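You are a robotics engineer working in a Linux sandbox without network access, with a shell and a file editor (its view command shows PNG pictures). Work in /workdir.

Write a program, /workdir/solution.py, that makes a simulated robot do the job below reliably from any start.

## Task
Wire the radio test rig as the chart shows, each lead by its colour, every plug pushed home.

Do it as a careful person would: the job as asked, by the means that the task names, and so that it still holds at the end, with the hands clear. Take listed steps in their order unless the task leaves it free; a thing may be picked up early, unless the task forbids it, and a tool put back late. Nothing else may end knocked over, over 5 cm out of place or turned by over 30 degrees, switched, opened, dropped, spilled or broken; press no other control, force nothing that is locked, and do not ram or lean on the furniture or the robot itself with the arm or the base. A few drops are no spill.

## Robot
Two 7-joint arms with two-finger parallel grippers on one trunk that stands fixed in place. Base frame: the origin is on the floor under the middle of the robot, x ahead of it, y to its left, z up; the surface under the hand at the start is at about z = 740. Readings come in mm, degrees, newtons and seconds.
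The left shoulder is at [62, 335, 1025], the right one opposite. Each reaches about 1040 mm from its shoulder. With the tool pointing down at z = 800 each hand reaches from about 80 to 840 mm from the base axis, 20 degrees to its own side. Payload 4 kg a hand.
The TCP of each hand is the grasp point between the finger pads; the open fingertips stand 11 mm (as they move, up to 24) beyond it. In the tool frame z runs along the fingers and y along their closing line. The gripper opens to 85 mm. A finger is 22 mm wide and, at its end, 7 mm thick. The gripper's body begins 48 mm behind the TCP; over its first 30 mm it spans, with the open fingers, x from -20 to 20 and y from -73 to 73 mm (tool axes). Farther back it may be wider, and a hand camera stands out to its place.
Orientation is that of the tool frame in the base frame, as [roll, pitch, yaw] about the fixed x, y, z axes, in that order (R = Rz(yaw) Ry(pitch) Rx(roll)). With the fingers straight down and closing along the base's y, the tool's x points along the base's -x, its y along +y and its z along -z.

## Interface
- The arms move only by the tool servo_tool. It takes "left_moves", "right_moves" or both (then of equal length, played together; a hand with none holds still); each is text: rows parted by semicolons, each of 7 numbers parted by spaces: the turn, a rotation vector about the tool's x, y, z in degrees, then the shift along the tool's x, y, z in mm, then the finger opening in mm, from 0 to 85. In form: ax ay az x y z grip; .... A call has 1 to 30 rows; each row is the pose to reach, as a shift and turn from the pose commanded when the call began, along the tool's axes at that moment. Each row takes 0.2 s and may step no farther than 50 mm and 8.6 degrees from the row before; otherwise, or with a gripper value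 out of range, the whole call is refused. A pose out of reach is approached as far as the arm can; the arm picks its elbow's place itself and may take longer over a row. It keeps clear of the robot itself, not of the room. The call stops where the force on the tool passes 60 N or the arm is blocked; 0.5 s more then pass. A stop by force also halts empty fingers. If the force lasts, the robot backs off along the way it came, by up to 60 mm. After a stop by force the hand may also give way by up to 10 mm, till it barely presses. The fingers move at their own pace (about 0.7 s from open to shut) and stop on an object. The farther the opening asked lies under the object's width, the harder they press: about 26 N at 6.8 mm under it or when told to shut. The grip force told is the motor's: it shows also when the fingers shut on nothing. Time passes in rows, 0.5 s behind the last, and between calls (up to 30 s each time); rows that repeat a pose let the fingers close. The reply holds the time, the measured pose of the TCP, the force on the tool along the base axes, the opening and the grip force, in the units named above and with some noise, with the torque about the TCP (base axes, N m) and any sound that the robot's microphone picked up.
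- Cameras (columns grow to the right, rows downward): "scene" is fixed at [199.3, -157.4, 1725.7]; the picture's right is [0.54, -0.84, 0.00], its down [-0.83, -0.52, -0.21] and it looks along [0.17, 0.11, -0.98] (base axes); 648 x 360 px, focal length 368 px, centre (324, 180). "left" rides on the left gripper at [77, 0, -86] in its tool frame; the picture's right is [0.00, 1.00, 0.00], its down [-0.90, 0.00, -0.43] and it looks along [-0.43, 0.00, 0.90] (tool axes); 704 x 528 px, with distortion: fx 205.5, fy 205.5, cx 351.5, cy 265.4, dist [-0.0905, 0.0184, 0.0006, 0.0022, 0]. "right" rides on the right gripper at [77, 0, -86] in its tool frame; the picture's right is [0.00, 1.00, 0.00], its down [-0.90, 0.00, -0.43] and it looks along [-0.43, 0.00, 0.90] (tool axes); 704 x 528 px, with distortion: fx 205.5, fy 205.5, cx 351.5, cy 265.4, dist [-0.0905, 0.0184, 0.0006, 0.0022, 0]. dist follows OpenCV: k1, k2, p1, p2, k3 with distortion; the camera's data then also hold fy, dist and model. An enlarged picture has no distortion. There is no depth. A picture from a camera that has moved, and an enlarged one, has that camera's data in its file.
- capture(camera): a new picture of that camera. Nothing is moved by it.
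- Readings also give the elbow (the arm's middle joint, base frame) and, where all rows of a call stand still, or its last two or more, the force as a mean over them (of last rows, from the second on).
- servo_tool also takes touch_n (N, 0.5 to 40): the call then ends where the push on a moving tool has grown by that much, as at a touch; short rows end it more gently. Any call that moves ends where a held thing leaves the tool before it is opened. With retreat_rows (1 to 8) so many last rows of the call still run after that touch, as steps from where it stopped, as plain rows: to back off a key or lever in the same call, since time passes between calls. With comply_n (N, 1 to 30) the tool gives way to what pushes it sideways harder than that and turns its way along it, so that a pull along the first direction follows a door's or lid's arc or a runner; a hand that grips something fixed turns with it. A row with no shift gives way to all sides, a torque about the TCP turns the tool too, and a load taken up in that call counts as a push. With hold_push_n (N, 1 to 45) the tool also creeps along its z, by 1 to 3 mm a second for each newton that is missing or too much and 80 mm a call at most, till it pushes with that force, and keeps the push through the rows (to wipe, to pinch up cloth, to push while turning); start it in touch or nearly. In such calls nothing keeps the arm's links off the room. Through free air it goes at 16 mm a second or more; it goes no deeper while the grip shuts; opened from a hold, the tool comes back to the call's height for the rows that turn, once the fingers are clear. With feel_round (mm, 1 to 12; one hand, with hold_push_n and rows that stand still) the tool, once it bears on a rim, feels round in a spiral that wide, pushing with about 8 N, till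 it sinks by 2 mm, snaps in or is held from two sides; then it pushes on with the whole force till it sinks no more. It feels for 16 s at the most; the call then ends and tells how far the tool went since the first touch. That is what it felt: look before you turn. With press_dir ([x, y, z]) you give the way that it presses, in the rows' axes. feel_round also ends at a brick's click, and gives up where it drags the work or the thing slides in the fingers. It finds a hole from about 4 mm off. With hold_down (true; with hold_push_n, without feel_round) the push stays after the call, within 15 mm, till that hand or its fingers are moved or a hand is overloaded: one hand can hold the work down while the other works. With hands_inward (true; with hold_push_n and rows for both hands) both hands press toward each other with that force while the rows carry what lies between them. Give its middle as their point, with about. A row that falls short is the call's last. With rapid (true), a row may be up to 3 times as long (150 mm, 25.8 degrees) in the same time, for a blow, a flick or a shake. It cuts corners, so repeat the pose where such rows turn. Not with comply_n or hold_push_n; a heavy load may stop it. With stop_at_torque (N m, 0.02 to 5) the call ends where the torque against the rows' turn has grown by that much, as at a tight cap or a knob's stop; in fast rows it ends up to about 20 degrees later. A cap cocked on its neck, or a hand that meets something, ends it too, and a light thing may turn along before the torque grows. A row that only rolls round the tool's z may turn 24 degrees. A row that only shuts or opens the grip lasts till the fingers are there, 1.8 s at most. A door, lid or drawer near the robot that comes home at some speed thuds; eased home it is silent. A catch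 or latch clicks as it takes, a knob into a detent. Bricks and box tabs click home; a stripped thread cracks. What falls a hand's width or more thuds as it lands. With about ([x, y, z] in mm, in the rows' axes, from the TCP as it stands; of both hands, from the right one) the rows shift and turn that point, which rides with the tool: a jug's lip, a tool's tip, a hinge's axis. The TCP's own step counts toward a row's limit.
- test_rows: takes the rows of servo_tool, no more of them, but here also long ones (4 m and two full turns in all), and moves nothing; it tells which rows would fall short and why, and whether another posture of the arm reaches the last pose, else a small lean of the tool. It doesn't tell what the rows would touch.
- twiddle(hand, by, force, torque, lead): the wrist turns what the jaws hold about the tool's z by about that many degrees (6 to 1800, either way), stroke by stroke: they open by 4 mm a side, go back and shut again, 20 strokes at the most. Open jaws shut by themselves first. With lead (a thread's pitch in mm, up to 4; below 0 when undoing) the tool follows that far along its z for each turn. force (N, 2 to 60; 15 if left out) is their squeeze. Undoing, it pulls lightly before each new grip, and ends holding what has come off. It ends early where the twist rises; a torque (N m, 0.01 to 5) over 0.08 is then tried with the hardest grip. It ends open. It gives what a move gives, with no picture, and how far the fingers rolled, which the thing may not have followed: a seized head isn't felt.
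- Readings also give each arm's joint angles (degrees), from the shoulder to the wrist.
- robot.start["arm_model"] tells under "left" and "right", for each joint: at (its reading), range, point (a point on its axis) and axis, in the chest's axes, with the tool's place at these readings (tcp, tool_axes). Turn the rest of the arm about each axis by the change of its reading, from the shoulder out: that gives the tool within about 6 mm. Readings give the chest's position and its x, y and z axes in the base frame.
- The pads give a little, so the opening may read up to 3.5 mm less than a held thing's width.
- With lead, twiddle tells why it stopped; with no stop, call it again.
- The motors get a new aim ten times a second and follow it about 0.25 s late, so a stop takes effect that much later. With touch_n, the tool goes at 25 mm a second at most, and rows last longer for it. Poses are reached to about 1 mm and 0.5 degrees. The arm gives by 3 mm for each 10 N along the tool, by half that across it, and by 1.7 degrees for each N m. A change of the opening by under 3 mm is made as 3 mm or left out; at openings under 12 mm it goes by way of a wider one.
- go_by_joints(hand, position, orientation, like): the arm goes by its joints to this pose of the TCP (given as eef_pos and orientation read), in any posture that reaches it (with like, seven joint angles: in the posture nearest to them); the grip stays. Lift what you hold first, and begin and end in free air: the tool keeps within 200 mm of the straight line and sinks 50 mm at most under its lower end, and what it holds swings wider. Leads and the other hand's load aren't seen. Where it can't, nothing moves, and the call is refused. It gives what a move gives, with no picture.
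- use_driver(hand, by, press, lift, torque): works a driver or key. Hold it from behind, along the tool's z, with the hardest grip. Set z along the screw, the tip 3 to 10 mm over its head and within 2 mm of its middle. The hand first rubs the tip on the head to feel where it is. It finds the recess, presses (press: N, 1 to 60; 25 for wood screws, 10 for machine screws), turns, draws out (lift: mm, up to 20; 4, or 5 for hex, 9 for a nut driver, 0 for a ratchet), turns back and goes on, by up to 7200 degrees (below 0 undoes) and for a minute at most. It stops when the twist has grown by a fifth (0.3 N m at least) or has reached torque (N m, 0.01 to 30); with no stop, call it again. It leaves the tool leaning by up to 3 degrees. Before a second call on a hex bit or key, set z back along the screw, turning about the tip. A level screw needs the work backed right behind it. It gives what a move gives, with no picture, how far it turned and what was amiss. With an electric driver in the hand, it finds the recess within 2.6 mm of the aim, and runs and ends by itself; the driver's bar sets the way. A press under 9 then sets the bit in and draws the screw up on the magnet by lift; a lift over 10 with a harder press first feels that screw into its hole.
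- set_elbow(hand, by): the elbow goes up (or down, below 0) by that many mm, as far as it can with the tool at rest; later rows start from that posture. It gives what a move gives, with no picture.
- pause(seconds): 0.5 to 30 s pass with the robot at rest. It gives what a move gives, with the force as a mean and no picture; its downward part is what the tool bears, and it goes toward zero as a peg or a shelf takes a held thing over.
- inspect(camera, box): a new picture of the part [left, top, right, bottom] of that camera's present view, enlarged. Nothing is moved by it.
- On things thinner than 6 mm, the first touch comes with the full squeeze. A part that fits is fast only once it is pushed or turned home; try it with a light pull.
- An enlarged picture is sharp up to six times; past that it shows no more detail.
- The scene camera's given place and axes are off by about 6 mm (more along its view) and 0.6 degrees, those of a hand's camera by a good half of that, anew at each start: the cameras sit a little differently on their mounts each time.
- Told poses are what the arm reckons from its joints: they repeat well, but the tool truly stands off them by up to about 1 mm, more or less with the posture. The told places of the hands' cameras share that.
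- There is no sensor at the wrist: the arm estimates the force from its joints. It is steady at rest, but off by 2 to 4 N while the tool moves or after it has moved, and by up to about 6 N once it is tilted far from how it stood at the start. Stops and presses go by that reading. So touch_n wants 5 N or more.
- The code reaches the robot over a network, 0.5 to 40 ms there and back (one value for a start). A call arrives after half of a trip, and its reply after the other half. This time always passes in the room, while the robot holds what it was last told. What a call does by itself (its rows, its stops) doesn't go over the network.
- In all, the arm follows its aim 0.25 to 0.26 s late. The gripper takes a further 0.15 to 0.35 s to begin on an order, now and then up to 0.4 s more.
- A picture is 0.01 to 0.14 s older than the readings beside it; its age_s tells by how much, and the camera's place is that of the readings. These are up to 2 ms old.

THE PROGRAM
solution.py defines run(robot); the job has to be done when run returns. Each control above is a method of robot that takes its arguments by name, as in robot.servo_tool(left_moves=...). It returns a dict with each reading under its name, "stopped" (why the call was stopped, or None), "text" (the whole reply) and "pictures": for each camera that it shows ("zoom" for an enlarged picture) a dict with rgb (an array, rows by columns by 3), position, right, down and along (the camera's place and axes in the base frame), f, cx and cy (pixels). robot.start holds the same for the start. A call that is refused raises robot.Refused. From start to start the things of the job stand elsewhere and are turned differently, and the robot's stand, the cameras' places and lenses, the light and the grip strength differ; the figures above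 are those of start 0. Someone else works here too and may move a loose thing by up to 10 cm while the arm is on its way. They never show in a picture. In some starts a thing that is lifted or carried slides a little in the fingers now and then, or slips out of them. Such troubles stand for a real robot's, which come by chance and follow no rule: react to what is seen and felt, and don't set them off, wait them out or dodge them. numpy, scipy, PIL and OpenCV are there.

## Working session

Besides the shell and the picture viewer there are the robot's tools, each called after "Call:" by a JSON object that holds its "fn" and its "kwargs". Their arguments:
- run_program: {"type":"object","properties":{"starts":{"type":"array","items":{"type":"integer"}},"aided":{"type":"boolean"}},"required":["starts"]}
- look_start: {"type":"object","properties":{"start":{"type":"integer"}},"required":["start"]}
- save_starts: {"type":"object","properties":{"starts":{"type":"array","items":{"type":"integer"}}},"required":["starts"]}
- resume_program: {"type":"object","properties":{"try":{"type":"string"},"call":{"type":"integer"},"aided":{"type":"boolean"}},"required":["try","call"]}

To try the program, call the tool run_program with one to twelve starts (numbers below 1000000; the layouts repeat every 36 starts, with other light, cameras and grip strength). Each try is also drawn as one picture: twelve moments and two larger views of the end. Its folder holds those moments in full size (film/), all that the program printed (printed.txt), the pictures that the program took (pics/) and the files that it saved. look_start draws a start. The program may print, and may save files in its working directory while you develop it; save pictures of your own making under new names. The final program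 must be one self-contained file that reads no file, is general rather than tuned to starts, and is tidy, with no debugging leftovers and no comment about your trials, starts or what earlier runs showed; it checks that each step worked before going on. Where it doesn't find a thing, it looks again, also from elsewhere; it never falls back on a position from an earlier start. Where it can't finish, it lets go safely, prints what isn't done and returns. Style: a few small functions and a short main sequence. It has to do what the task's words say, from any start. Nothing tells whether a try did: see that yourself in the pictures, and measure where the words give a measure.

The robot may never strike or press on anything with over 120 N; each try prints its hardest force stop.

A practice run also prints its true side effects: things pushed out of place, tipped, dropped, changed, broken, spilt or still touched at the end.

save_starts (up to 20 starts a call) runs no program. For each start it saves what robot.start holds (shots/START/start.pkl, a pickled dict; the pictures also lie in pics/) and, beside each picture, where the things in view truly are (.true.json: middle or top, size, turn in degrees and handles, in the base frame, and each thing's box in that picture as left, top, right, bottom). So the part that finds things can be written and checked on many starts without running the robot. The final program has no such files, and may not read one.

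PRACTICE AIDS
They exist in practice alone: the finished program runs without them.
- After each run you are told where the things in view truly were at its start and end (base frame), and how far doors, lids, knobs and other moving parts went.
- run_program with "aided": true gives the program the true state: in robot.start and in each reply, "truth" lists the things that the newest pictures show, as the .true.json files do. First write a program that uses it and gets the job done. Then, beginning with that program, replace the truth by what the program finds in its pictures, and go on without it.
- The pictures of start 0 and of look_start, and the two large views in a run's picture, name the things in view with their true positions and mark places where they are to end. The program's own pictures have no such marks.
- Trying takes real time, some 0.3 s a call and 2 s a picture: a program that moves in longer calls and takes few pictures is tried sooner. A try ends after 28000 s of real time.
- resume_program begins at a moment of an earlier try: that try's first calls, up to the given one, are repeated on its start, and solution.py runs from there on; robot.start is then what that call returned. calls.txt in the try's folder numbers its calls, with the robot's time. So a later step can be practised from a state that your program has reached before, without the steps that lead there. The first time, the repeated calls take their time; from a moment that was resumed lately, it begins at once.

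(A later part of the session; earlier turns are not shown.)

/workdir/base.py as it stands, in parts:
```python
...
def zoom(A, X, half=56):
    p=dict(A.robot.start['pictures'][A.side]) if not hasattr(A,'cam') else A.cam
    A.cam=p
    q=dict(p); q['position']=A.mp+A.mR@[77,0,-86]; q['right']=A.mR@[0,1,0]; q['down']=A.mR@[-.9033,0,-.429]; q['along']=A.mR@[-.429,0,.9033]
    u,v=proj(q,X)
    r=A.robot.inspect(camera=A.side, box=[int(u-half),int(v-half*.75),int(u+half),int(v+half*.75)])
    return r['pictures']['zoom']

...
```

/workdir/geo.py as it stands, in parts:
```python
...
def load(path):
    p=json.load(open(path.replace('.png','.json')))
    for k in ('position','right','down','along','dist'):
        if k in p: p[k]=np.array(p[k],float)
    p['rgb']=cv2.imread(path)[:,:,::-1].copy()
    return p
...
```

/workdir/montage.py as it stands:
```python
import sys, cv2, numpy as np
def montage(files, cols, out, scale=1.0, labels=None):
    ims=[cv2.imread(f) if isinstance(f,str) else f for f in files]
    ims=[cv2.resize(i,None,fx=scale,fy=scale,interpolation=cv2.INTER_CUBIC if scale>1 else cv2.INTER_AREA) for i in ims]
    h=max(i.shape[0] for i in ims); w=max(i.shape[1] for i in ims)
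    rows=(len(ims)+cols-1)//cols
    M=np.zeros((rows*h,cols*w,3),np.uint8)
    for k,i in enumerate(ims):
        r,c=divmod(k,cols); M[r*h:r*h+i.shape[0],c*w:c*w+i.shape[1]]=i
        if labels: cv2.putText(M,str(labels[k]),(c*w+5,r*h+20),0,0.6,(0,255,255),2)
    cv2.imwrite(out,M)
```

```bash
cd /workdir && cut -c1-330 runs/015_start10/log.txt
```

```text
c l 17.4 [ -29.    7.  -34.  100. -176.  -74.   -6.] [  97.  358. 1443.]
   mv right 35.8 [ 350.  -90. 1035.] short 2 F [ 0. -1.  0.] w 85.2  ["right joints allow a turn about the tool's z of: [200.0, -210.0]"] [ 79.  13.  49.  98. 170. -74. -28.]
[350, -90, 1035] 0 0 True every row is r 35.8 [ 79.  13.  49.  98. 170. -74. -28.] [  87. -234. 1434.]
   mv right 37.9 [ 460. -100.  830.] short 1 F [-1. -2.  1.] w 85.2  ["right joints allow a turn about the tool's z of: [190.0, -210.0]"] [ 64.  36.  40. 113. 152. -30. -19.]
[460, -100, 830] -10 14 True every row is r 37.9 [ 64.  36.  40. 113. 152. -30. -19.] [ 175. -107. 1362.]
   mv right 39.4 [505.  25. 830.] short 1 F [-0. -1.  0.] w 85.2  ["right joints allow a turn about the tool's z of: [180.0, -210.0]"] [ 67.  46.  39.  91. 152. -42. -21.]
[505, 25, 830] 0 14 True every row is r 39.4 [ 67.  46.  39.  91. 152. -42. -21.] [ 187.  -52. 1314.]
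   mv right 40.5 [505.  75. 830.] short 0 F [-1. -1.  0.] w 85.2  ["right joints allow a turn about the tool's z of: [170.0, -210.0]"] [ 69.  50.  40.  83. 152. -47. -26.]
[505, 75, 830] 0 14 True every row is r 40.5 [ 69.  50.  40.  83. 152. -47. -26.] [ 181.  -28. 1292.]
   mv right 41.7 [505. 125. 830.] short 1 F [-0. -2.  0.] w 85.2  ["right joints allow a turn about the tool's z of: [160.0, -220.0]"] [ 70.  54.  40.  74. 153. -52. -32.]
[505, 125, 830] 0 14 True every row is r 41.7 [ 70.  54.  40.  74. 153. -52. -32.] [ 182.  -11. 1270.]
   mv right 44.4 [ 350.  -90. 1035.] short 1 F [-0.  0.  0.] w 85.2  ["right joints allow a turn about the tool's z of: [200.0, -210.0]"] [ 79.  13.  49.  98. 170. -74. -28.]
[350, -90, 1035] 0 0 True every row is r 44.4 [ 79.  13.  49.  98. 170. -74. -28.] [  86. -236. 1434.]
   mv right 47.1 [505. 125. 830.] short 1 F [-1. -1.  1.] w 85.2  ["right joints allow a turn about the tool's z of: [160.0, -210.0]"] [ 62.  58.  38.  61. 148. -69. -28.]
[505, 125, 830] 0 2 True every row is r 47.1 [ 62.  58.  38.  61. 148. -69. -28.] [ 234.  -16. 1245.]
   mv right 49.8 [ 350.  -90. 1035.] short 1 F [-1.  1. -0.] w 85.2  ["right joints allow a turn about the tool's z of: [200.0, -200.0]"] [ 79.  12.  50.  98. 170. -73. -28.]
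[350, -90, 1035] 0 0 True every row is r 49.8 [ 79.  12.  50.  98. 170. -73. -28.] [  85. -237. 1434.]
   mv right 52.3 [420. 100. 830.] short 1 F [-1. -1.  0.] w 85.2  ["right joints allow a turn about the tool's z of: [200.0, -190.0]"] [ 70.  44.  31.  89. 154. -46.  -0.]
[420, 100, 830] 30 8 True every row is r 52.3 [ 70.  44.  31.  89. 154. -46.  -0.] [ 169.  -55. 1324.]
   mv right 54.9 [ 350.  -90. 1035.] short 1 F [-1.  1. -0.] w 85.2  ["right joints allow a turn about the tool's z of: [200.0, -210.0]"] [ 80.  13.  50.  98. 170. -74. -28.]
[350, -90, 1035] 0 0 True every row is r 54.9 [ 80.  13.  50.  98. 170. -74. -28.] [  85. -235. 1434.]
   mv right 57.4 [420. 100. 830.] short 2 F [-0.  0.  1.] w 85.2  ["right joints allow a turn about the tool's z of: [130.0, -250.0]"] [ 79.  52.  47.  81. 148. -59. -59.]
[420, 100, 830] -30 8 True every row is r 57.4 [ 79.  52.  47.  81. 148. -59. -59.] [ 133.   -2. 1279.]
   mv right 60.3 [ 480. -280.  830.] short 1 F [-0.  0.  1.] w 85.2  ["right joints allow a turn about the tool's z of: [230.0, -170.0]"] [ 29.  30.  30. 118. 151. -30.  20.]
[480, -280, 830] 0 8 True every row is r 60.3 [ 29.  30.  30. 118. 151. -30.  20.] [ 251. -232. 1387.]
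   mv right 62.0 [ 400. -300.  830.] short 1 F [ 1. -1.  1.] w 85.2  ["right joints allow a turn about the tool's z of: [280.0, -130.0]"] [ 11.  22.  13. 130. 155. -24.  60.]
[400, -300, 830] 37 8 True every row is r 62.0 [ 11.  22.  13. 130. 155. -24.  60.] [ 217. -304. 1414.]
   mv right 64.7 [ 400. -300.  830.] short 1 F [-1.  0.  0.] w 85.2  ["right joints allow a turn about the tool's z of: [200.0, -210.0]"] [ 45.  28.  46. 130. 148. -28. -12.]
[400, -300, 830] -37 8 True every row is r 64.7 [ 45.  28.  46. 130. 148. -28. -12.] [ 207. -194. 1395.]
   mv right 67.4 [ 550.  -90. 1035.] short 1 F [ 0. -1.  0.] w 85.2  ["right joints allow a turn about the tool's z of: [180.0, -190.0]"] [ 46.  37.  41.  63. 157. -88. -10.]
[550, -90, 1035] 0 0 True every row is r 67.4 [ 46.  37.  41.  63. 157. -88. -10.] [ 242. -150. 1359.]
   mv right 70.1 [ 680. -280.  830.] short 2 F [-2. -0. -0.] w 85.2  ["right joints allow a turn about the tool's z of: [210.0, -170.0]"] [ 23.  52.  35.  75. 146. -55.  18.]
[680, -280, 830] 0 8 True every row is r 70.1 [ 23.  52.  35.  75. 146. -55.  18.] [ 370. -208. 1282.]
   mv right 71.8 [ 580. -300.  830.] short 1 F [ 0. -1. -0.] w 85.2  ["right joints allow a turn about the tool's z of: [260.0, -130.0]"] [ 14.  39.  22.  97. 152. -42.  59.]
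[580, -300, 830] 37 8 True every row is r 71.8 [ 14.  39.  22.  97. 152. -42.  59.] [ 319. -269. 1351.]
   mv right 74.9 [680. 100. 830.] short 1 F [-0. -1.  1.] w 85.2  ["right joints allow a turn about the tool's z of: [140.0, -220.0]"] [ 55.  70.  49.  41. 147. -67. -40.]
[680, 100, 830] -12 20 True every row is r 74.9 [ 55.  70.  49.  41. 147. -67. -40.] [ 296.  -11. 1166.]
   mv right 77.8 [ 680. -280.  830.] short 2 F [-1. -0. -0.] w 85.2  ["right joints allow a turn about the tool's z of: [220.0, -170.0]"] [ 24.  45.  30.  91. 143. -33.  24.]
[680, -280, 830] 0 20 True every row is r 77.8 [ 24.  45.  30.  91. 143. -33.  24.] [ 337. -215. 1320.]
   mv right 80.8 [ 300. -260.  830.] short 2 F [-1. -2.  1.] w 85.2  ["right joints allow a turn about the tool's z of: [260.0, -180.0]"] [ 48.  18.  39. 142. 151. -24.  17.]
[300, -260, 830] 0 2 False every row is r 80.8 [ 48.  18.  39. 142. 151. -24.  17.] [ 157. -234. 1423.]
   mv right 82.8 [300. -60. 830.] short 2 F [-0. -2. -1.] w 85.2  ["right joints allow a turn about the tool's z of: [120.0, -220.0]"] [ 78.  30.  39. 122. 151. -36. -20.]
[300, -60, 830] 0 2 True every row is r 82.8 [ 78.  30.  39. 122. 151. -36. -20.] [ 110. -125. 1389.]
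   mv right 86.0 [ 300. -190. 1035.] short 0 F [-0. -2.  0.] w 85.2  ["right joints allow a turn about the tool's z of: [230.0, -190.0]"] [135.  12. 120. 113. 169. -73. -11.]
[300, -190, 1035] 0 0 True every row is r 86.0 [135.  12. 120. 113. 169. -73. -11.] [   7. -256. 1436.]
   mv right 89.9 [300.  50. 830.] short 1 F [-2. -0.  0.] w 85.2  ["right joints allow a turn about the tool's z of: [0.0, -270.0]"] [ 95.  44.  51. 103. 148. -51. -72.]
[300, 50, 830] -40 8 True right hand w r 89.9 [ 95.  44.  51. 103. 148. -51. -72.] [  41.  -34. 1324.]
   mv right 93.3 [ 300. -400.  830.] short 1 F [-0.  0. -0.] w 85.2  ["right joints allow a turn about the tool's z of: [290.0, -150.0]"] [  9.  18.  32. 142. 154. -24.  46.]
[300, -400, 830] 0 2 False every row is r 93.3 [  9.  18.  32. 142. 154. -24.  46.] [ 190. -316. 1425.]
   mv right 94.8 [ 430. -380.  830.] short 1 F [-2. -0.  1.] w 85.2  ["right joints allow a turn about the tool's z of: [260.0, -160.0]"] [ 12.  26.  27. 126. 149. -26.  39.]
[430, -380, 830] 0 8 True every row is r 94.8 [ 12.  26.  27. 126. 149. -26.  39.] [ 242. -297. 1403.]
   mv right 96.2 [ 430. -380.  830.] short 0 F [-1. -0.  1.] w 85.2  ["right joints allow a turn about the tool's z of: [270.0, -160.0]"] [-16.  22.  -7. 137. 130.  -2.  61.]
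[430, -380, 830] 0 20 True every row is r 96.2 [-16.  22.  -7. 137. 130.  -2.  61.] [ 211. -380. 1414.]
   mv right 98.7 [ 400. -320. 1050.] short 1 F [ 0.  0. -0.] w 85.2  ["right joints allow a turn about the tool's z of: [240.0, -170.0]"] [ 48.   6.  51. 102. 176. -75.   4.]
home r 98.7 [ 48.   6.  51. 102. 176. -75.   4.] [  97. -301. 1443.]
```

```bash
cd /workdir && cat > sv.py <<'EOF'
import glob,json,cv2,sys,numpy as np
from montage import montage
def pics(run):
    d=glob.glob(f'runs/{run}')[0]
    out=[]
    for f in sorted(glob.glob(d+'/pics/*zoom.png'),key=lambda s:int(s.split('/')[-1].split('_')[0])):
        j=json.load(open(f[:-4]+'.json')); out.append((f,j))
    return out
def mont(fs,cols=4,scale=0.68,crop=None,out='v/a.png'):
    ims=[]
    for f in fs:
        i=cv2.rotate(cv2.imread(f),cv2.ROTATE_180); i=(255*(i/255.)**0.7).astype('uint8')
        if crop: i=i[crop[0]:crop[1],crop[2]:crop[3]]
        ims.append(np.ascontiguousarray(i))
    montage(ims,cols,out,scale,labels=[f.split('/')[-1].split('_')[0] for f in fs])
def surveys(run): return [f for f,j in pics(run) if j['f']<700 and j['position'][2]>1080][1:]
if __name__=='__main__':
    fs=surveys(sys.argv[1]); print(len(fs))
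    if len(sys.argv)>2: fs=eval('fs['+sys.argv[2]+']')
    mont(fs,3,0.9,(60,400,0,704))
EOF
python3 sv.py 012_start5 "-12:"
```

```text
16
```

View /workdir/v/a.png

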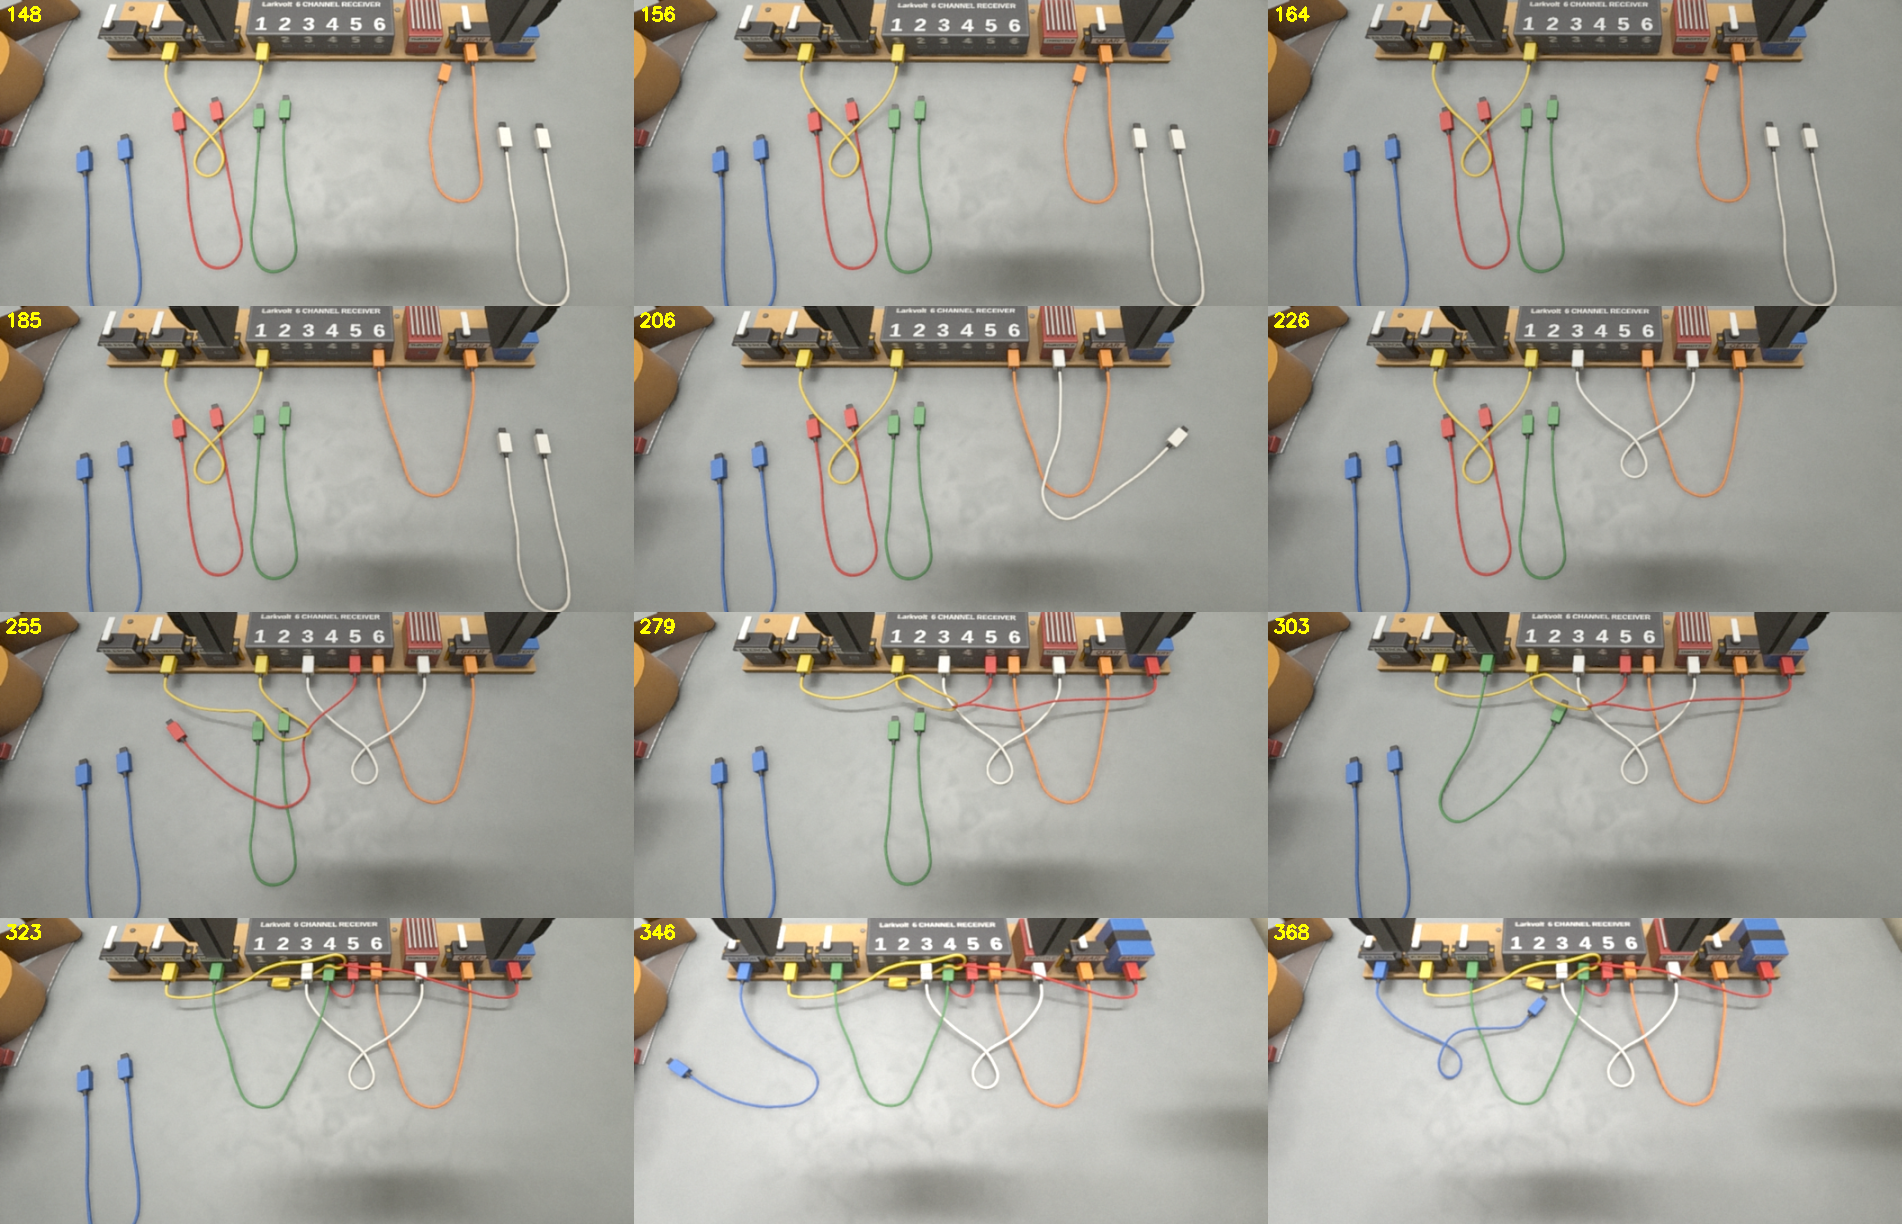

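```bash
cd /workdir && grep -v "seen\|^cal \|  mv" runs/012_start10/log.txt | sed 's/ free.*//' | grep "PLAN\|push\|TROUB\|seated\|socket\|grip" | awk '/PLAN/{printf "\n"}{printf "%s | ", $0}' | sed 's/  */ /g; s/time_s: //; s/\[[^]]*\] [0-9.]* \[/[/' | cut -c1-260; python3 - <<'EOF'
from sv import *
P=pics('012_start10')
fs=[f for f,j in P]
n=[int(f.split('/')[-1].split('_')[0]) for f in fs]
print(n[-40:])
mont(fs[-32:-20],4,0.66)
EOF
```

```text
PLAN green 4 right 8 79.4 | grip 12.0 [ 0.25 0.17 -0.56] | socket 0.91 [-0. 0.31 0.27] short [ 0.44 -0.05 -0.61] | push True [ 0.53 -0.1 -0.1 ] [-4.6 -2.3 2.4] | seated 0.57 [0.42 0.21 0. ] | 
PLAN green RUDDER right 20 116.0 | grip 12.0 [ 0.96 0.17 -1.18] | socket 0.91 [-0. 0.08 -0.24] short [ 0.1 0.16 -1.74] | push True [ 1.68 0.42 -0.81] [-2.7 -1.2 1.3] | seated 0.62 [0.23 0.43 0. ] | 
PLAN orange 6 right 8 149.8 | grip 12.0 [ 1.57 -0.34 -1.16] | socket 0.92 [0. 0.1 0.19] short [ 1.06 -0.24 -0.36] | push True [ 1.19 0.31 -0.72] [-2. 0.9 0.6] | seated 0.62 [0.46 0.25 0. ] | 
PLAN orange GEAR right 8 180.8 | grip 12.0 [ 2. -1.04 0.14] | socket 0.94 [-0. 0.17 0.12] short [ 1.87 -0.61 -0.45] | push True [0.15 0.13 0.72] [-3.9 -0.5 1.8] | seated 0.62 [ 0.82 -0.09 0. ] | 
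PLAN white THROTTLE right 8 213.6 | grip 12.0 [ 0.52 -0.6 -2.06] | socket 0.94 [0. 0.38 0.31] short [ 0.93 -0.32 -1.14] | push True [ 2.42 0.01 -1.55] [-21. -2.8 5.1] | seated 0.64 [ 0.79 -0.38 0. ] | 
PLAN white 3 right 8 247.7 | grip 12.0 [ 1.11 -0.42 -1.96] | socket 0.92 [-0. 0.12 0.1 ] short [ 0.66 -0.43 -0.7 ] | push True [ 1.94 0.37 -1.11] [-3.6 0.7 -0.1] | seated 0.65 [0.56 0.14 0. ] | 
PLAN red 5 right 20 281.2 | grip 12.0 [ 0.72 -1.48 -0.98] | socket 0.9 [-0. 0.09 -0.12] short [ 0.09 -0.91 -0.73] | push True [ 1.74 0.15 -0.44] [-22.3 -1.6 7.3] | seated 0.58 [0.31 0.44 0. ] | 
PLAN red BATTERY right 20 315.6 | grip 12.0 [ 1.37 -0.72 0.02] | socket 0.9 [-0. 0.05 0.22] short [ 0.1 -1.13 -0.7 ] | push True [ 0.34 -0.17 -0.98] [-4.1 -0.6 2.3] | seated 0.55 [ 0.32 -0.17 0. ] | 
PLAN blue AILERON left 8 348.1 | grip 12.0 [0.79 0.42 0.44] | socket 0.94 [ 0. -0.03 0.12] short [0.2 0.51 0.74] | push True [ 0.82 -0.24 -0.07] [-3.5 -0.8 2.6] | seated 0.63 [ 0.2 -0.03 0. ] | 
PLAN blue 2 left 14 379.1 | grip 12.0 [ 1.77 -0.37 -0.03] | socket 0.92 [-0. -0.26 0.21] short [ 1.72 0.69 -0.44] | push True [ 2.13 -0. -0.7 ] [-3.3 0.1 1.5] | seated 0.63 [ 0.5 -0.15 0. ] | 
PLAN yellow 1 left 8 407.8 | grip 12.0 [ 1.12 0.2 -0.96] | socket 0.92 [-0. -0.16 0.06] short [0.52 0.49 0.9 ] | push False [ 0.52 -0.3 -0.7 ] [-1.5 -1.2 1.6] | TROUBLE the plug did not go home | 
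PLAN yellow 1 left 8 439.2 | grip 12.0 [ 1.4 -0.39 0.14] | socket 0.92 [ 0. 0.17 -0. ] short [ 0.82 0.44 -0.28] | push False [-2.06 -0.57 -0.98] [-2.9 0. 3. ] | TROUBLE the plug did not go home | 
PLAN yellow 1 left 8 470.6 | grip 12.4 [1.23 0.61 0.14] | socket 0.93 [ 0. -0.05 0.12] short [1.36 0.35 0.08] | push False [-4.63 -0.05 -0.38] [-2.9 1. 2.4] | TROUBLE the plug did not go home | 
PLAN yellow 1 left 8 501.3 | grip 12.0 [ 1.11 -0.16 -0.26] | socket 0.93 [-0. -0.07 0.12] short [ 1.31 -0.08 -0.81] | push False [-2.9 -8.97 1.62] [-5.5 -0.5 0.1] | TROUBLE the plug did not go home | 
PLAN yellow 1 left 8 533.2 | TROUBLE the fingers met something beside the plug | 
PLAN yellow 1 left 8 546.7 | grip 12.0 [ 0.32 0.85 -0.36] | socket 0.91 [0. 0.22 0.15] short [-0.01 0.84 -0.18] | push True [ 2.37 -0.34 -1.21] [-17. 2.2 4.6] | seated 0.63 [ 0.6 -0.51 0. ] | 
PLAN yellow ELEVATOR left 8 575.0 | grip 12.0 [ 0.14 1.09 -0.96] | socket 0.95 [-0. -0.09 0.08] short [-0.53 0.72 -0.13] | push True [ 2.58 -0.07 -1.39] [-18.1 0.3 5. ] | seated 0.67 [0.58 0.16 0. ] | 
[240, 245, 251, 253, 257, 261, 265, 272, 274, 277, 281, 285, 290, 296, 299, 303, 308, 312, 318, 322, 326, 330, 334, 340, 344, 348, 352, 356, 363, 366, 372, 375, 379, 384, 390, 392, 395, 399, 404, 410]
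```

View /workdir/v/a.png

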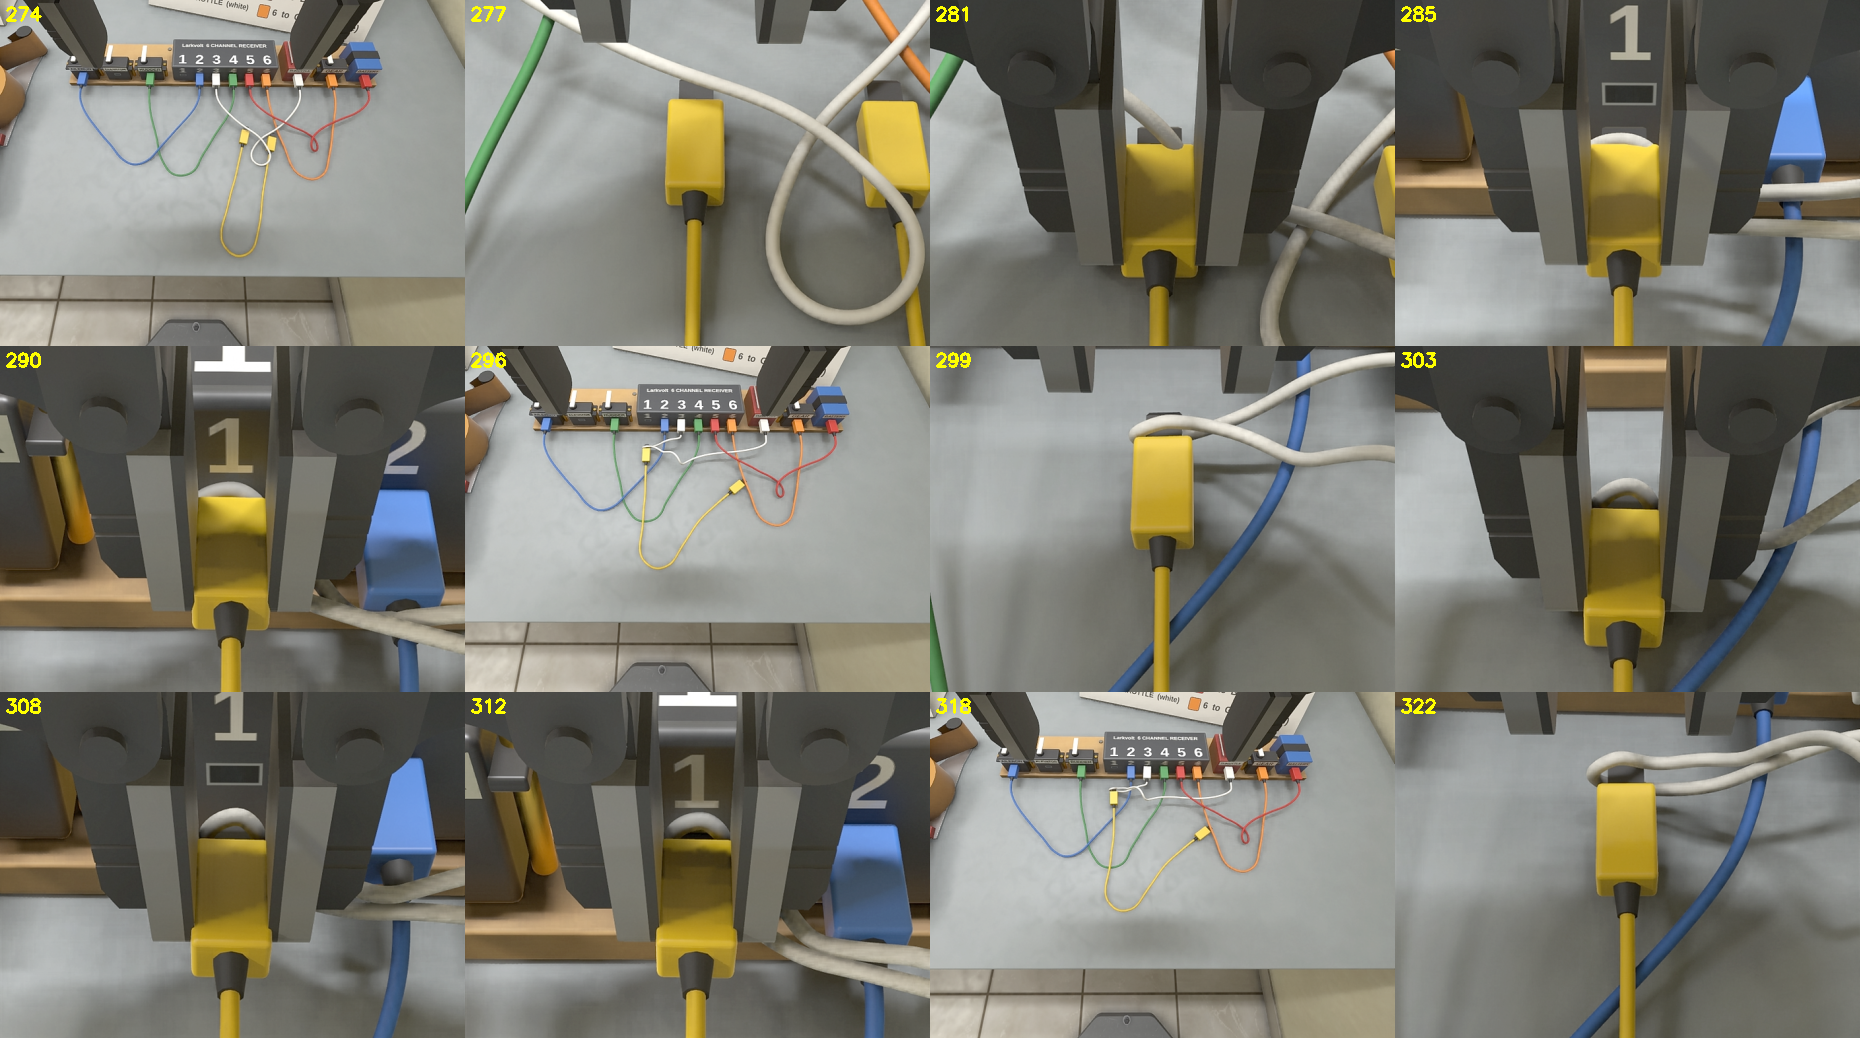

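```bash
cd /workdir && ls && cat build.sh exp.sh && cat src/a_core.py src/b_rig.py
```

```text
base.py
build.sh
e1.py
e2.py
e3.py
exp.sh
fk.py
geo.py
lib.py
m1.py
montage.py
pics
rig2.py
rigfind.py
runs
shots
show.py
solution.py
src
start0
summ.py
sv.py
t_close.py
t_col.py
t_det.py
t_dim.py
t_hand.py
t_wall.py
v
cd /workdir; python3 - <<'PY'
parts=[open('src/'+n).read().rstrip()+'\n\n\n' for n in ('a_core.py','b_rig.py','c_plugs.py','d_work.py','dev.py')]
open('solution.py','w').write(''.join(parts)); open('lib.py','w').write(''.join(parts))
PY
python3 -c "import solution"
cd /workdir; cp lib.py solution.py; cat $1 >> solution.py
"""Wire the radio test rig as its chart shows, with the hands' cameras as the only eyes."""
from collections import namedtuple

import cv2
import numpy as np
from scipy.optimize import least_squares, linear_sum_assignment
from scipy.spatial.transform import Rotation

UP = np.array([0.0, 0.0, 1.0])
BENCH_Z = 740.0

# The rig's frame: origin amid the sockets on their front plane, x into them, y left, z up.
SOCKETS = {"AILERON": 230.0, "ELEVATOR": 175.0, "RUDDER": 120.0,
           "1": 67.5, "2": 40.5, "3": 13.5, "4": -13.5, "5": -40.5, "6": -67.5,
           "THROTTLE": -120.0, "GEAR": -175.0, "BATTERY": -230.0}
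RECEIVER = tuple("123456")
GROUPS = (("AILERON", "ELEVATOR", "RUDDER"), RECEIVER, ("THROTTLE", "GEAR", "BATTERY"))
SOCKET_HEIGHT = 27.0
RECEIVER_HEIGHT = 46.0

FINGERTIP = 24.5            # from the TCP, along the tool, with the fingers nearly shut
WRIST = 310.0               # from the TCP back to the wrist's middle
REACH = (275.0, 705.0)      # comfortable span from the shoulder to the wrist


class Trouble(Exception):
    """A step did not work out."""


# ---------------------------------------------------------------- geometry

def turn(yaw=0.0, pitch=0.0, roll=0.0):
    return Rotation.from_euler("xyz", [roll, pitch, yaw], degrees=True).as_matrix()


def upright(yaw=0.0, lean=0.0, roll=0.0):
    """Tool axes with the fingers down, leaning toward the heading, and the camera behind them."""
    return turn(yaw, -lean, roll) @ np.diag([-1.0, 1.0, -1.0])


class Frame:
    """A place and its axes (the columns of a matrix)."""

    def __init__(self, at, axes):
        self.at, self.axes = np.array(at, float), np.array(axes, float)

    def __call__(self, points):
        return self.at + np.asarray(points, float) @ self.axes.T

    def __matmul__(self, other):
        return Frame(self(other.at), self.axes @ other.axes)

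    def local(self, points):
        return (np.asarray(points, float) - self.at) @ self.axes

    def inverse(self):
        return Frame(self.local(np.zeros(3)), self.axes.T)

    def moved(self, shift):
        return Frame(self.at + shift, self.axes)

    def nudged(self, change):
        """This frame after a shift (mm) and a turn (degrees) along its own axes."""
        return self @ Frame(change[:3], Rotation.from_rotvec(change[3:], degrees=True).as_matrix())

    @property
    def yaw(self):
        return np.degrees(np.arctan2(self.axes[1, 0], self.axes[0, 0]))


class View:
    """A picture with its camera, whose told place is corrected by the given error."""

    def __init__(self, picture, error=np.zeros(6)):
        self.rgb, self.f = picture["rgb"], picture["f"]
        self.centre = np.array([picture["cx"], picture["cy"]])
        self.radial = picture.get("dist", (0.0, 0.0))[:2]
        axes = np.array([picture["right"], picture["down"], picture["along"]]).T
        self.told = Frame(picture["position"], Rotation.from_matrix(axes).as_matrix())
        self.camera = self.told.nudged(error)

    def pixels(self, points):
        ahead = self.camera.local(points)
        flat = ahead[..., :2] / np.maximum(ahead[..., 2:], 1.0)
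        r2 = (flat ** 2).sum(-1, keepdims=True)
        return self.centre + self.f * flat * (1 + self.radial[0] * r2 + self.radial[1] * r2 ** 2)

    def scale_at(self, point):
        return self.f / self.camera.local(point)[2]

    def on_level(self, pixel, z):
        """Where the pixel's ray meets the level z (for enlarged pictures, which have no distortion)."""
        ray = self.camera.axes @ np.r_[(pixel - self.centre) / self.f, 1]
        return self.camera.at + ray * (z - self.camera.at[2]) / ray[2]

    def flatten(self, origin, down, right, shape):
        """The picture as it falls on a plane: origin is the first pixel, down and right are its steps."""
        rows, columns = np.mgrid[:shape[0], :shape[1]]
        at = self.pixels(origin + rows[..., None] * down + columns[..., None] * right).astype(np.float32)
        return cv2.remap(self.rgb, at[..., 0], at[..., 1], cv2.INTER_LINEAR)


# ---------------------------------------------------------------- hands

class Hand:
    """One arm: keeps its last readings and its camera's mounting error."""

    def __init__(self, robot, side):
        self.robot, self.side, self.sign = robot, side, 1 if side == "left" else -1
        self.model = robot.start["arm_model"][side]
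        self.shoulder = np.add(robot.start["chest position"], self.model["point"][1])
        self.read(robot.start)
        self.grip = 85.0
        self.wide = View(robot.start["pictures"][side])
        self.mount = self.pose.inverse() @ self.wide.told
        self.error, self.rig = np.zeros(6), None
        self.home = Frame([400, 320 * self.sign, 1050], upright())

    def read(self, reply):
        roll, pitch, yaw = reply[self.side + "_orientation"]
        self.pose = Frame(reply[self.side + "_eef_pos"], turn(yaw, pitch, roll))
        self.width = reply[self.side + "_grip_width"]
        self.force = np.array(reply[self.side + "_wrist_force"])
        self.joints = np.array(reply[self.side + "_joint angles"])
        self.elbow = np.array(reply[self.side + "_elbow"])
        self.stopped, self.text = reply["stopped"], reply["text"]

    def reaches(self, pose):
        return REACH[0] < np.linalg.norm(pose([0, 0, -WRIST]) - self.shoulder) < REACH[1]

    def rows(self, poses):
        steps = [self.pose.inverse() @ pose for pose in poses]
        rows = [[*Rotation.from_matrix(step.axes).as_rotvec(degrees=True), *step.at, self.grip] for step in steps]
        return {self.side + "_moves": "; ".join(" ".join(f"{value:.3f}" for value in row) for row in rows)}

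    def can_do(self, *poses):
        return all(map(self.reaches, poses)) and "every row is in reach" in self.robot.test_rows(**self.rows(poses))["text"]

    def move(self, *poses, grip=None, step=35.0, rest=0, **options):
        """Go through the poses in straight lines, step mm a row. Tells whether nothing stopped the hand."""
        self.grip = self.grip if grip is None else grip
        path = [self.pose]
        for pose in poses:
            start = path[-1]
            change = (start.inverse() @ pose)
            spin = Rotation.from_matrix(change.axes).as_rotvec(degrees=True)
            count = int(max(np.linalg.norm(change.at) / step, np.linalg.norm(spin) / 8)) + 1
            path += [start.nudged(np.r_[change.at, spin] * k / count) for k in range(1, count + 1)]
        path = (path[1:] or path) + path[-1:] * rest
        for first in range(0, len(path), 30):
            part = path[first:first + 30]
            self.read(self.robot.servo_tool(**self.rows(part), **options))
            logmove(self, part[-1])
            if self.stopped or "out of reach" in self.text:
                return False
        return True

    def pose_at(self, joints):
        pose = Frame(self.model["tcp"], np.transpose(self.model["tool_axes"]))
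        for k in reversed(range(7)):
            spin = np.multiply(self.model["axis"][k], joints[k] - self.model["at"][k])
            spin = Rotation.from_rotvec(spin, degrees=True).as_matrix()
            pose = Frame(self.model["point"][k] - spin @ self.model["point"][k], spin) @ pose
        return pose.moved(self.robot.start["chest position"])

    def swing(self, joints, pose=None):
        pose = pose or self.pose_at(joints)
        angles = Rotation.from_matrix(pose.axes).as_euler("xyz", degrees=True)
        self.read(self.robot.go_by_joints(hand=self.side, position=pose.at.tolist(),
                                          orientation=angles.tolist(), like=joints))

    def flip_wrist(self):
        """Take the posture in which the hand may turn far both ways and the elbow stays inward, off the wall."""
        roll = float(np.sign(self.model["at"][6]))
        self.swing([15, -10, 15, 100, 0, 8, 160 * roll])
        self.swing([15, -10, 15, 100, 150, -8, 10 * roll])
        self.swing([35, 20, 55, 90, 160, -80, 20], self.home)

    def look(self, frame, half):
        """An enlarged view of the box that reaches half (x, y, z) around the frame's origin."""
        corners = frame(np.array(np.meshgrid([-1, 1], [-1, 1], [-1, 1])).reshape(3, -1).T * half)
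        self.wide.camera = (self.pose @ self.mount).nudged(self.error)
        pixels = self.wide.pixels(corners)
        size = np.array(self.wide.rgb.shape[1::-1])
        span = size * np.clip((np.ptp(pixels, axis=0) / size).max(), 1 / 6, 0.9)
        low = np.clip((pixels.min(0) + pixels.max(0) - span) / 2, 0, size - span)
        box = [int(value) for value in (*low, *(low + span))]
        return View(self.robot.inspect(camera=self.side, box=box)["pictures"]["zoom"], self.error)

    def eyeing(self, point, axes, distance):
        """The pose with these axes from which the camera has the point straight ahead."""
        return Frame(point - axes @ self.mount([0, 0, distance]), axes)


# ---------------------------------------------------------------- the rig

def receiver_template():
    """The receiver's top, a mm a pixel, from its back edge to its front edge."""
    top = np.full((4 * 52, 4 * 166), 70, np.uint8)
    for name in "123456":
        cv2.putText(top, name, (int(4 * (83 - SOCKETS[name]) - 35), 4 * 49), cv2.FONT_HERSHEY_SIMPLEX, 3.4, 235, 12)
    top[4 * 9:4 * 15, 4 * 14:4 * 152] = 120
    return cv2.resize(top, None, fx=0.25, fy=0.25, interpolation=cv2.INTER_AREA)


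def spot_rig(view, middle):
    """The rig's frame to a few mm, by the digits on the receiver's top, and how well they matched."""
    template, found = receiver_template(), []
    for yaw in range(-20, 21, 4):
        sheet = Frame(middle, turn(yaw)) @ Frame([250, 300, 0], np.eye(3))
        top = view.flatten(sheet.at, -sheet.axes[:, 0], -sheet.axes[:, 1], (500, 600))
        match = cv2.matchTemplate(cv2.cvtColor(top, cv2.COLOR_RGB2GRAY), template, cv2.TM_CCOEFF_NORMED)
        _, score, _, (column, row) = cv2.minMaxLoc(match)
        found.append((score, Frame(sheet([-row - 54, -column - 82.5, SOCKET_HEIGHT - RECEIVER_HEIGHT]), sheet.axes)))
    return max(found, key=lambda entry: entry[0])


def find_rig(hands):
    left, right = hands
    for hand, x, y in ((right, 450, -100), (right, 520, -200), (left, 450, 100), (right, 350, -100)):
        hand.move(Frame([x, y, 1060], upright(0, 12)), rest=1)
        middle = np.array([x + 130, y, BENCH_Z + RECEIVER_HEIGHT])
        score, rig = spot_rig(hand.look(Frame(middle, np.eye(3)), [180, 240, 0]), middle)
        log('rig', score, rig.at, rig.yaw)
        if score > 0.5:
            return rig
        hand.move(hand.home)
    raise Trouble("the rig was not found")


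def socket_at(rig, name):
    return rig @ Frame([0, SOCKETS[name], 0], np.eye(3))


def group_at(rig, group):
    return rig @ Frame([0, np.mean([SOCKETS[name] for name in group]), 0], np.eye(3))


def peak(scores):
    """The row and column of the highest score, to a fraction of a pixel, and that score."""
    _, best, _, (column, row) = cv2.minMaxLoc(scores)
    rows, columns = np.mgrid[:scores.shape[0], :scores.shape[1]]
    weight = np.maximum(scores - best + 0.1, 0) * (np.hypot(rows - row, columns - column) < 6)
    return np.array([(rows * weight).sum(), (columns * weight).sum()]) / weight.sum(), best


def spot_socket(view, socket, slack):
    """Where the socket's light frame shows on the front plane, within slack mm, and how well it matched."""
    template = np.zeros((64, 112), np.float32)
    template[6:-6, 6:-6], template[11:-11, 11:-11] = 1, 0
    template = cv2.GaussianBlur(template, (0, 0), 1.5)[:, 2:-2]
    shape = np.add(template.shape, int(20 * slack))
    down, right = -0.1 * socket.axes[:, 2], -0.1 * socket.axes[:, 1]
    origin = socket.at - (shape[0] - 1) / 2 * down - (shape[1] - 1) / 2 * right
    front = view.flatten(origin, down, right, shape).min(-1).astype(np.float32)
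    (row, column), score = peak(cv2.matchTemplate(front, template, cv2.TM_CCOEFF_NORMED))
    return socket.at + (row - 10 * slack) * down + (column - 10 * slack) * right, score


def calibrate(hand, rig):
    """Look at the sockets from all round; this gives the camera's error and the rig's exact frame."""
    seen = []

    def misses(change):
        result = [change[:6] / [30, 30, 30, 3, 3, 3]]
        for view, names, pixels in seen:
            view.camera = view.told.nudged(change[:6])
            fitted = rig.nudged(np.r_[change[6:9], 0, 0, change[9]])
            result.append((view.pixels([socket_at(fitted, name).at for name in names]) - pixels).ravel() * 200 / view.f)
        return np.concatenate(result + [change[6:] / 300])

    change, fitted = np.zeros(10), rig
    near, far = GROUPS[1 - hand.sign], GROUPS[1 + hand.sign]
    for group, yaw, lean, roll, distance in (
            (RECEIVER, 0, 20, 0, 200), (RECEIVER, 0, 20, 0, 280), (RECEIVER, 35, 25, -10, 190), (RECEIVER, 0, 42, 0, 180),
            (RECEIVER, -35, 25, 10, 190), (RECEIVER, 0, 10, -15, 190), (RECEIVER, 0, 10, 15, 190),
            (far, -20 * hand.sign, 25, 0, 210), (near, 0, 15, 0, 190)):
        middle = group_at(fitted, group)
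        pose = hand.eyeing(middle.at, upright(rig.yaw + yaw, lean, roll), distance)
        if not hand.reaches(pose):
            continue
        hand.move(pose, rest=2)
        view = hand.look(middle, [5, 80, 12])
        spots = {name: spot_socket(view, socket_at(fitted, name), 6 if len(seen) > 2 else 10) for name in group}
        names = [name for name in spots if spots[name][1] > 0.55]
        log('cal', hand.side, yaw, lean, roll, np.round([s[1] for s in spots.values()], 2), fitted.local([s[0] for s in spots.values()])[[0, -1], 1:].round(1).ravel(), 'short', np.linalg.norm(hand.pose.at - pose.at))
        if len(names) > len(group) / 2:
            seen.append((view, names, view.pixels([spots[name][0] for name in names])))
            change = least_squares(misses, change, loss="soft_l1", f_scale=0.3).x
            hand.error, fitted = change[:6], rig.nudged(np.r_[change[6:9], 0, 0, change[9]])
    log('calibrated', hand.side, change[:6].round(2), fitted.at.round(2), round(fitted.yaw, 2), 'rms', np.std(misses(change)[6:-4]).round(3), len(seen))
    if len(seen) < 4:
        raise Trouble("the rig's sockets were not seen")
    return fitted
```

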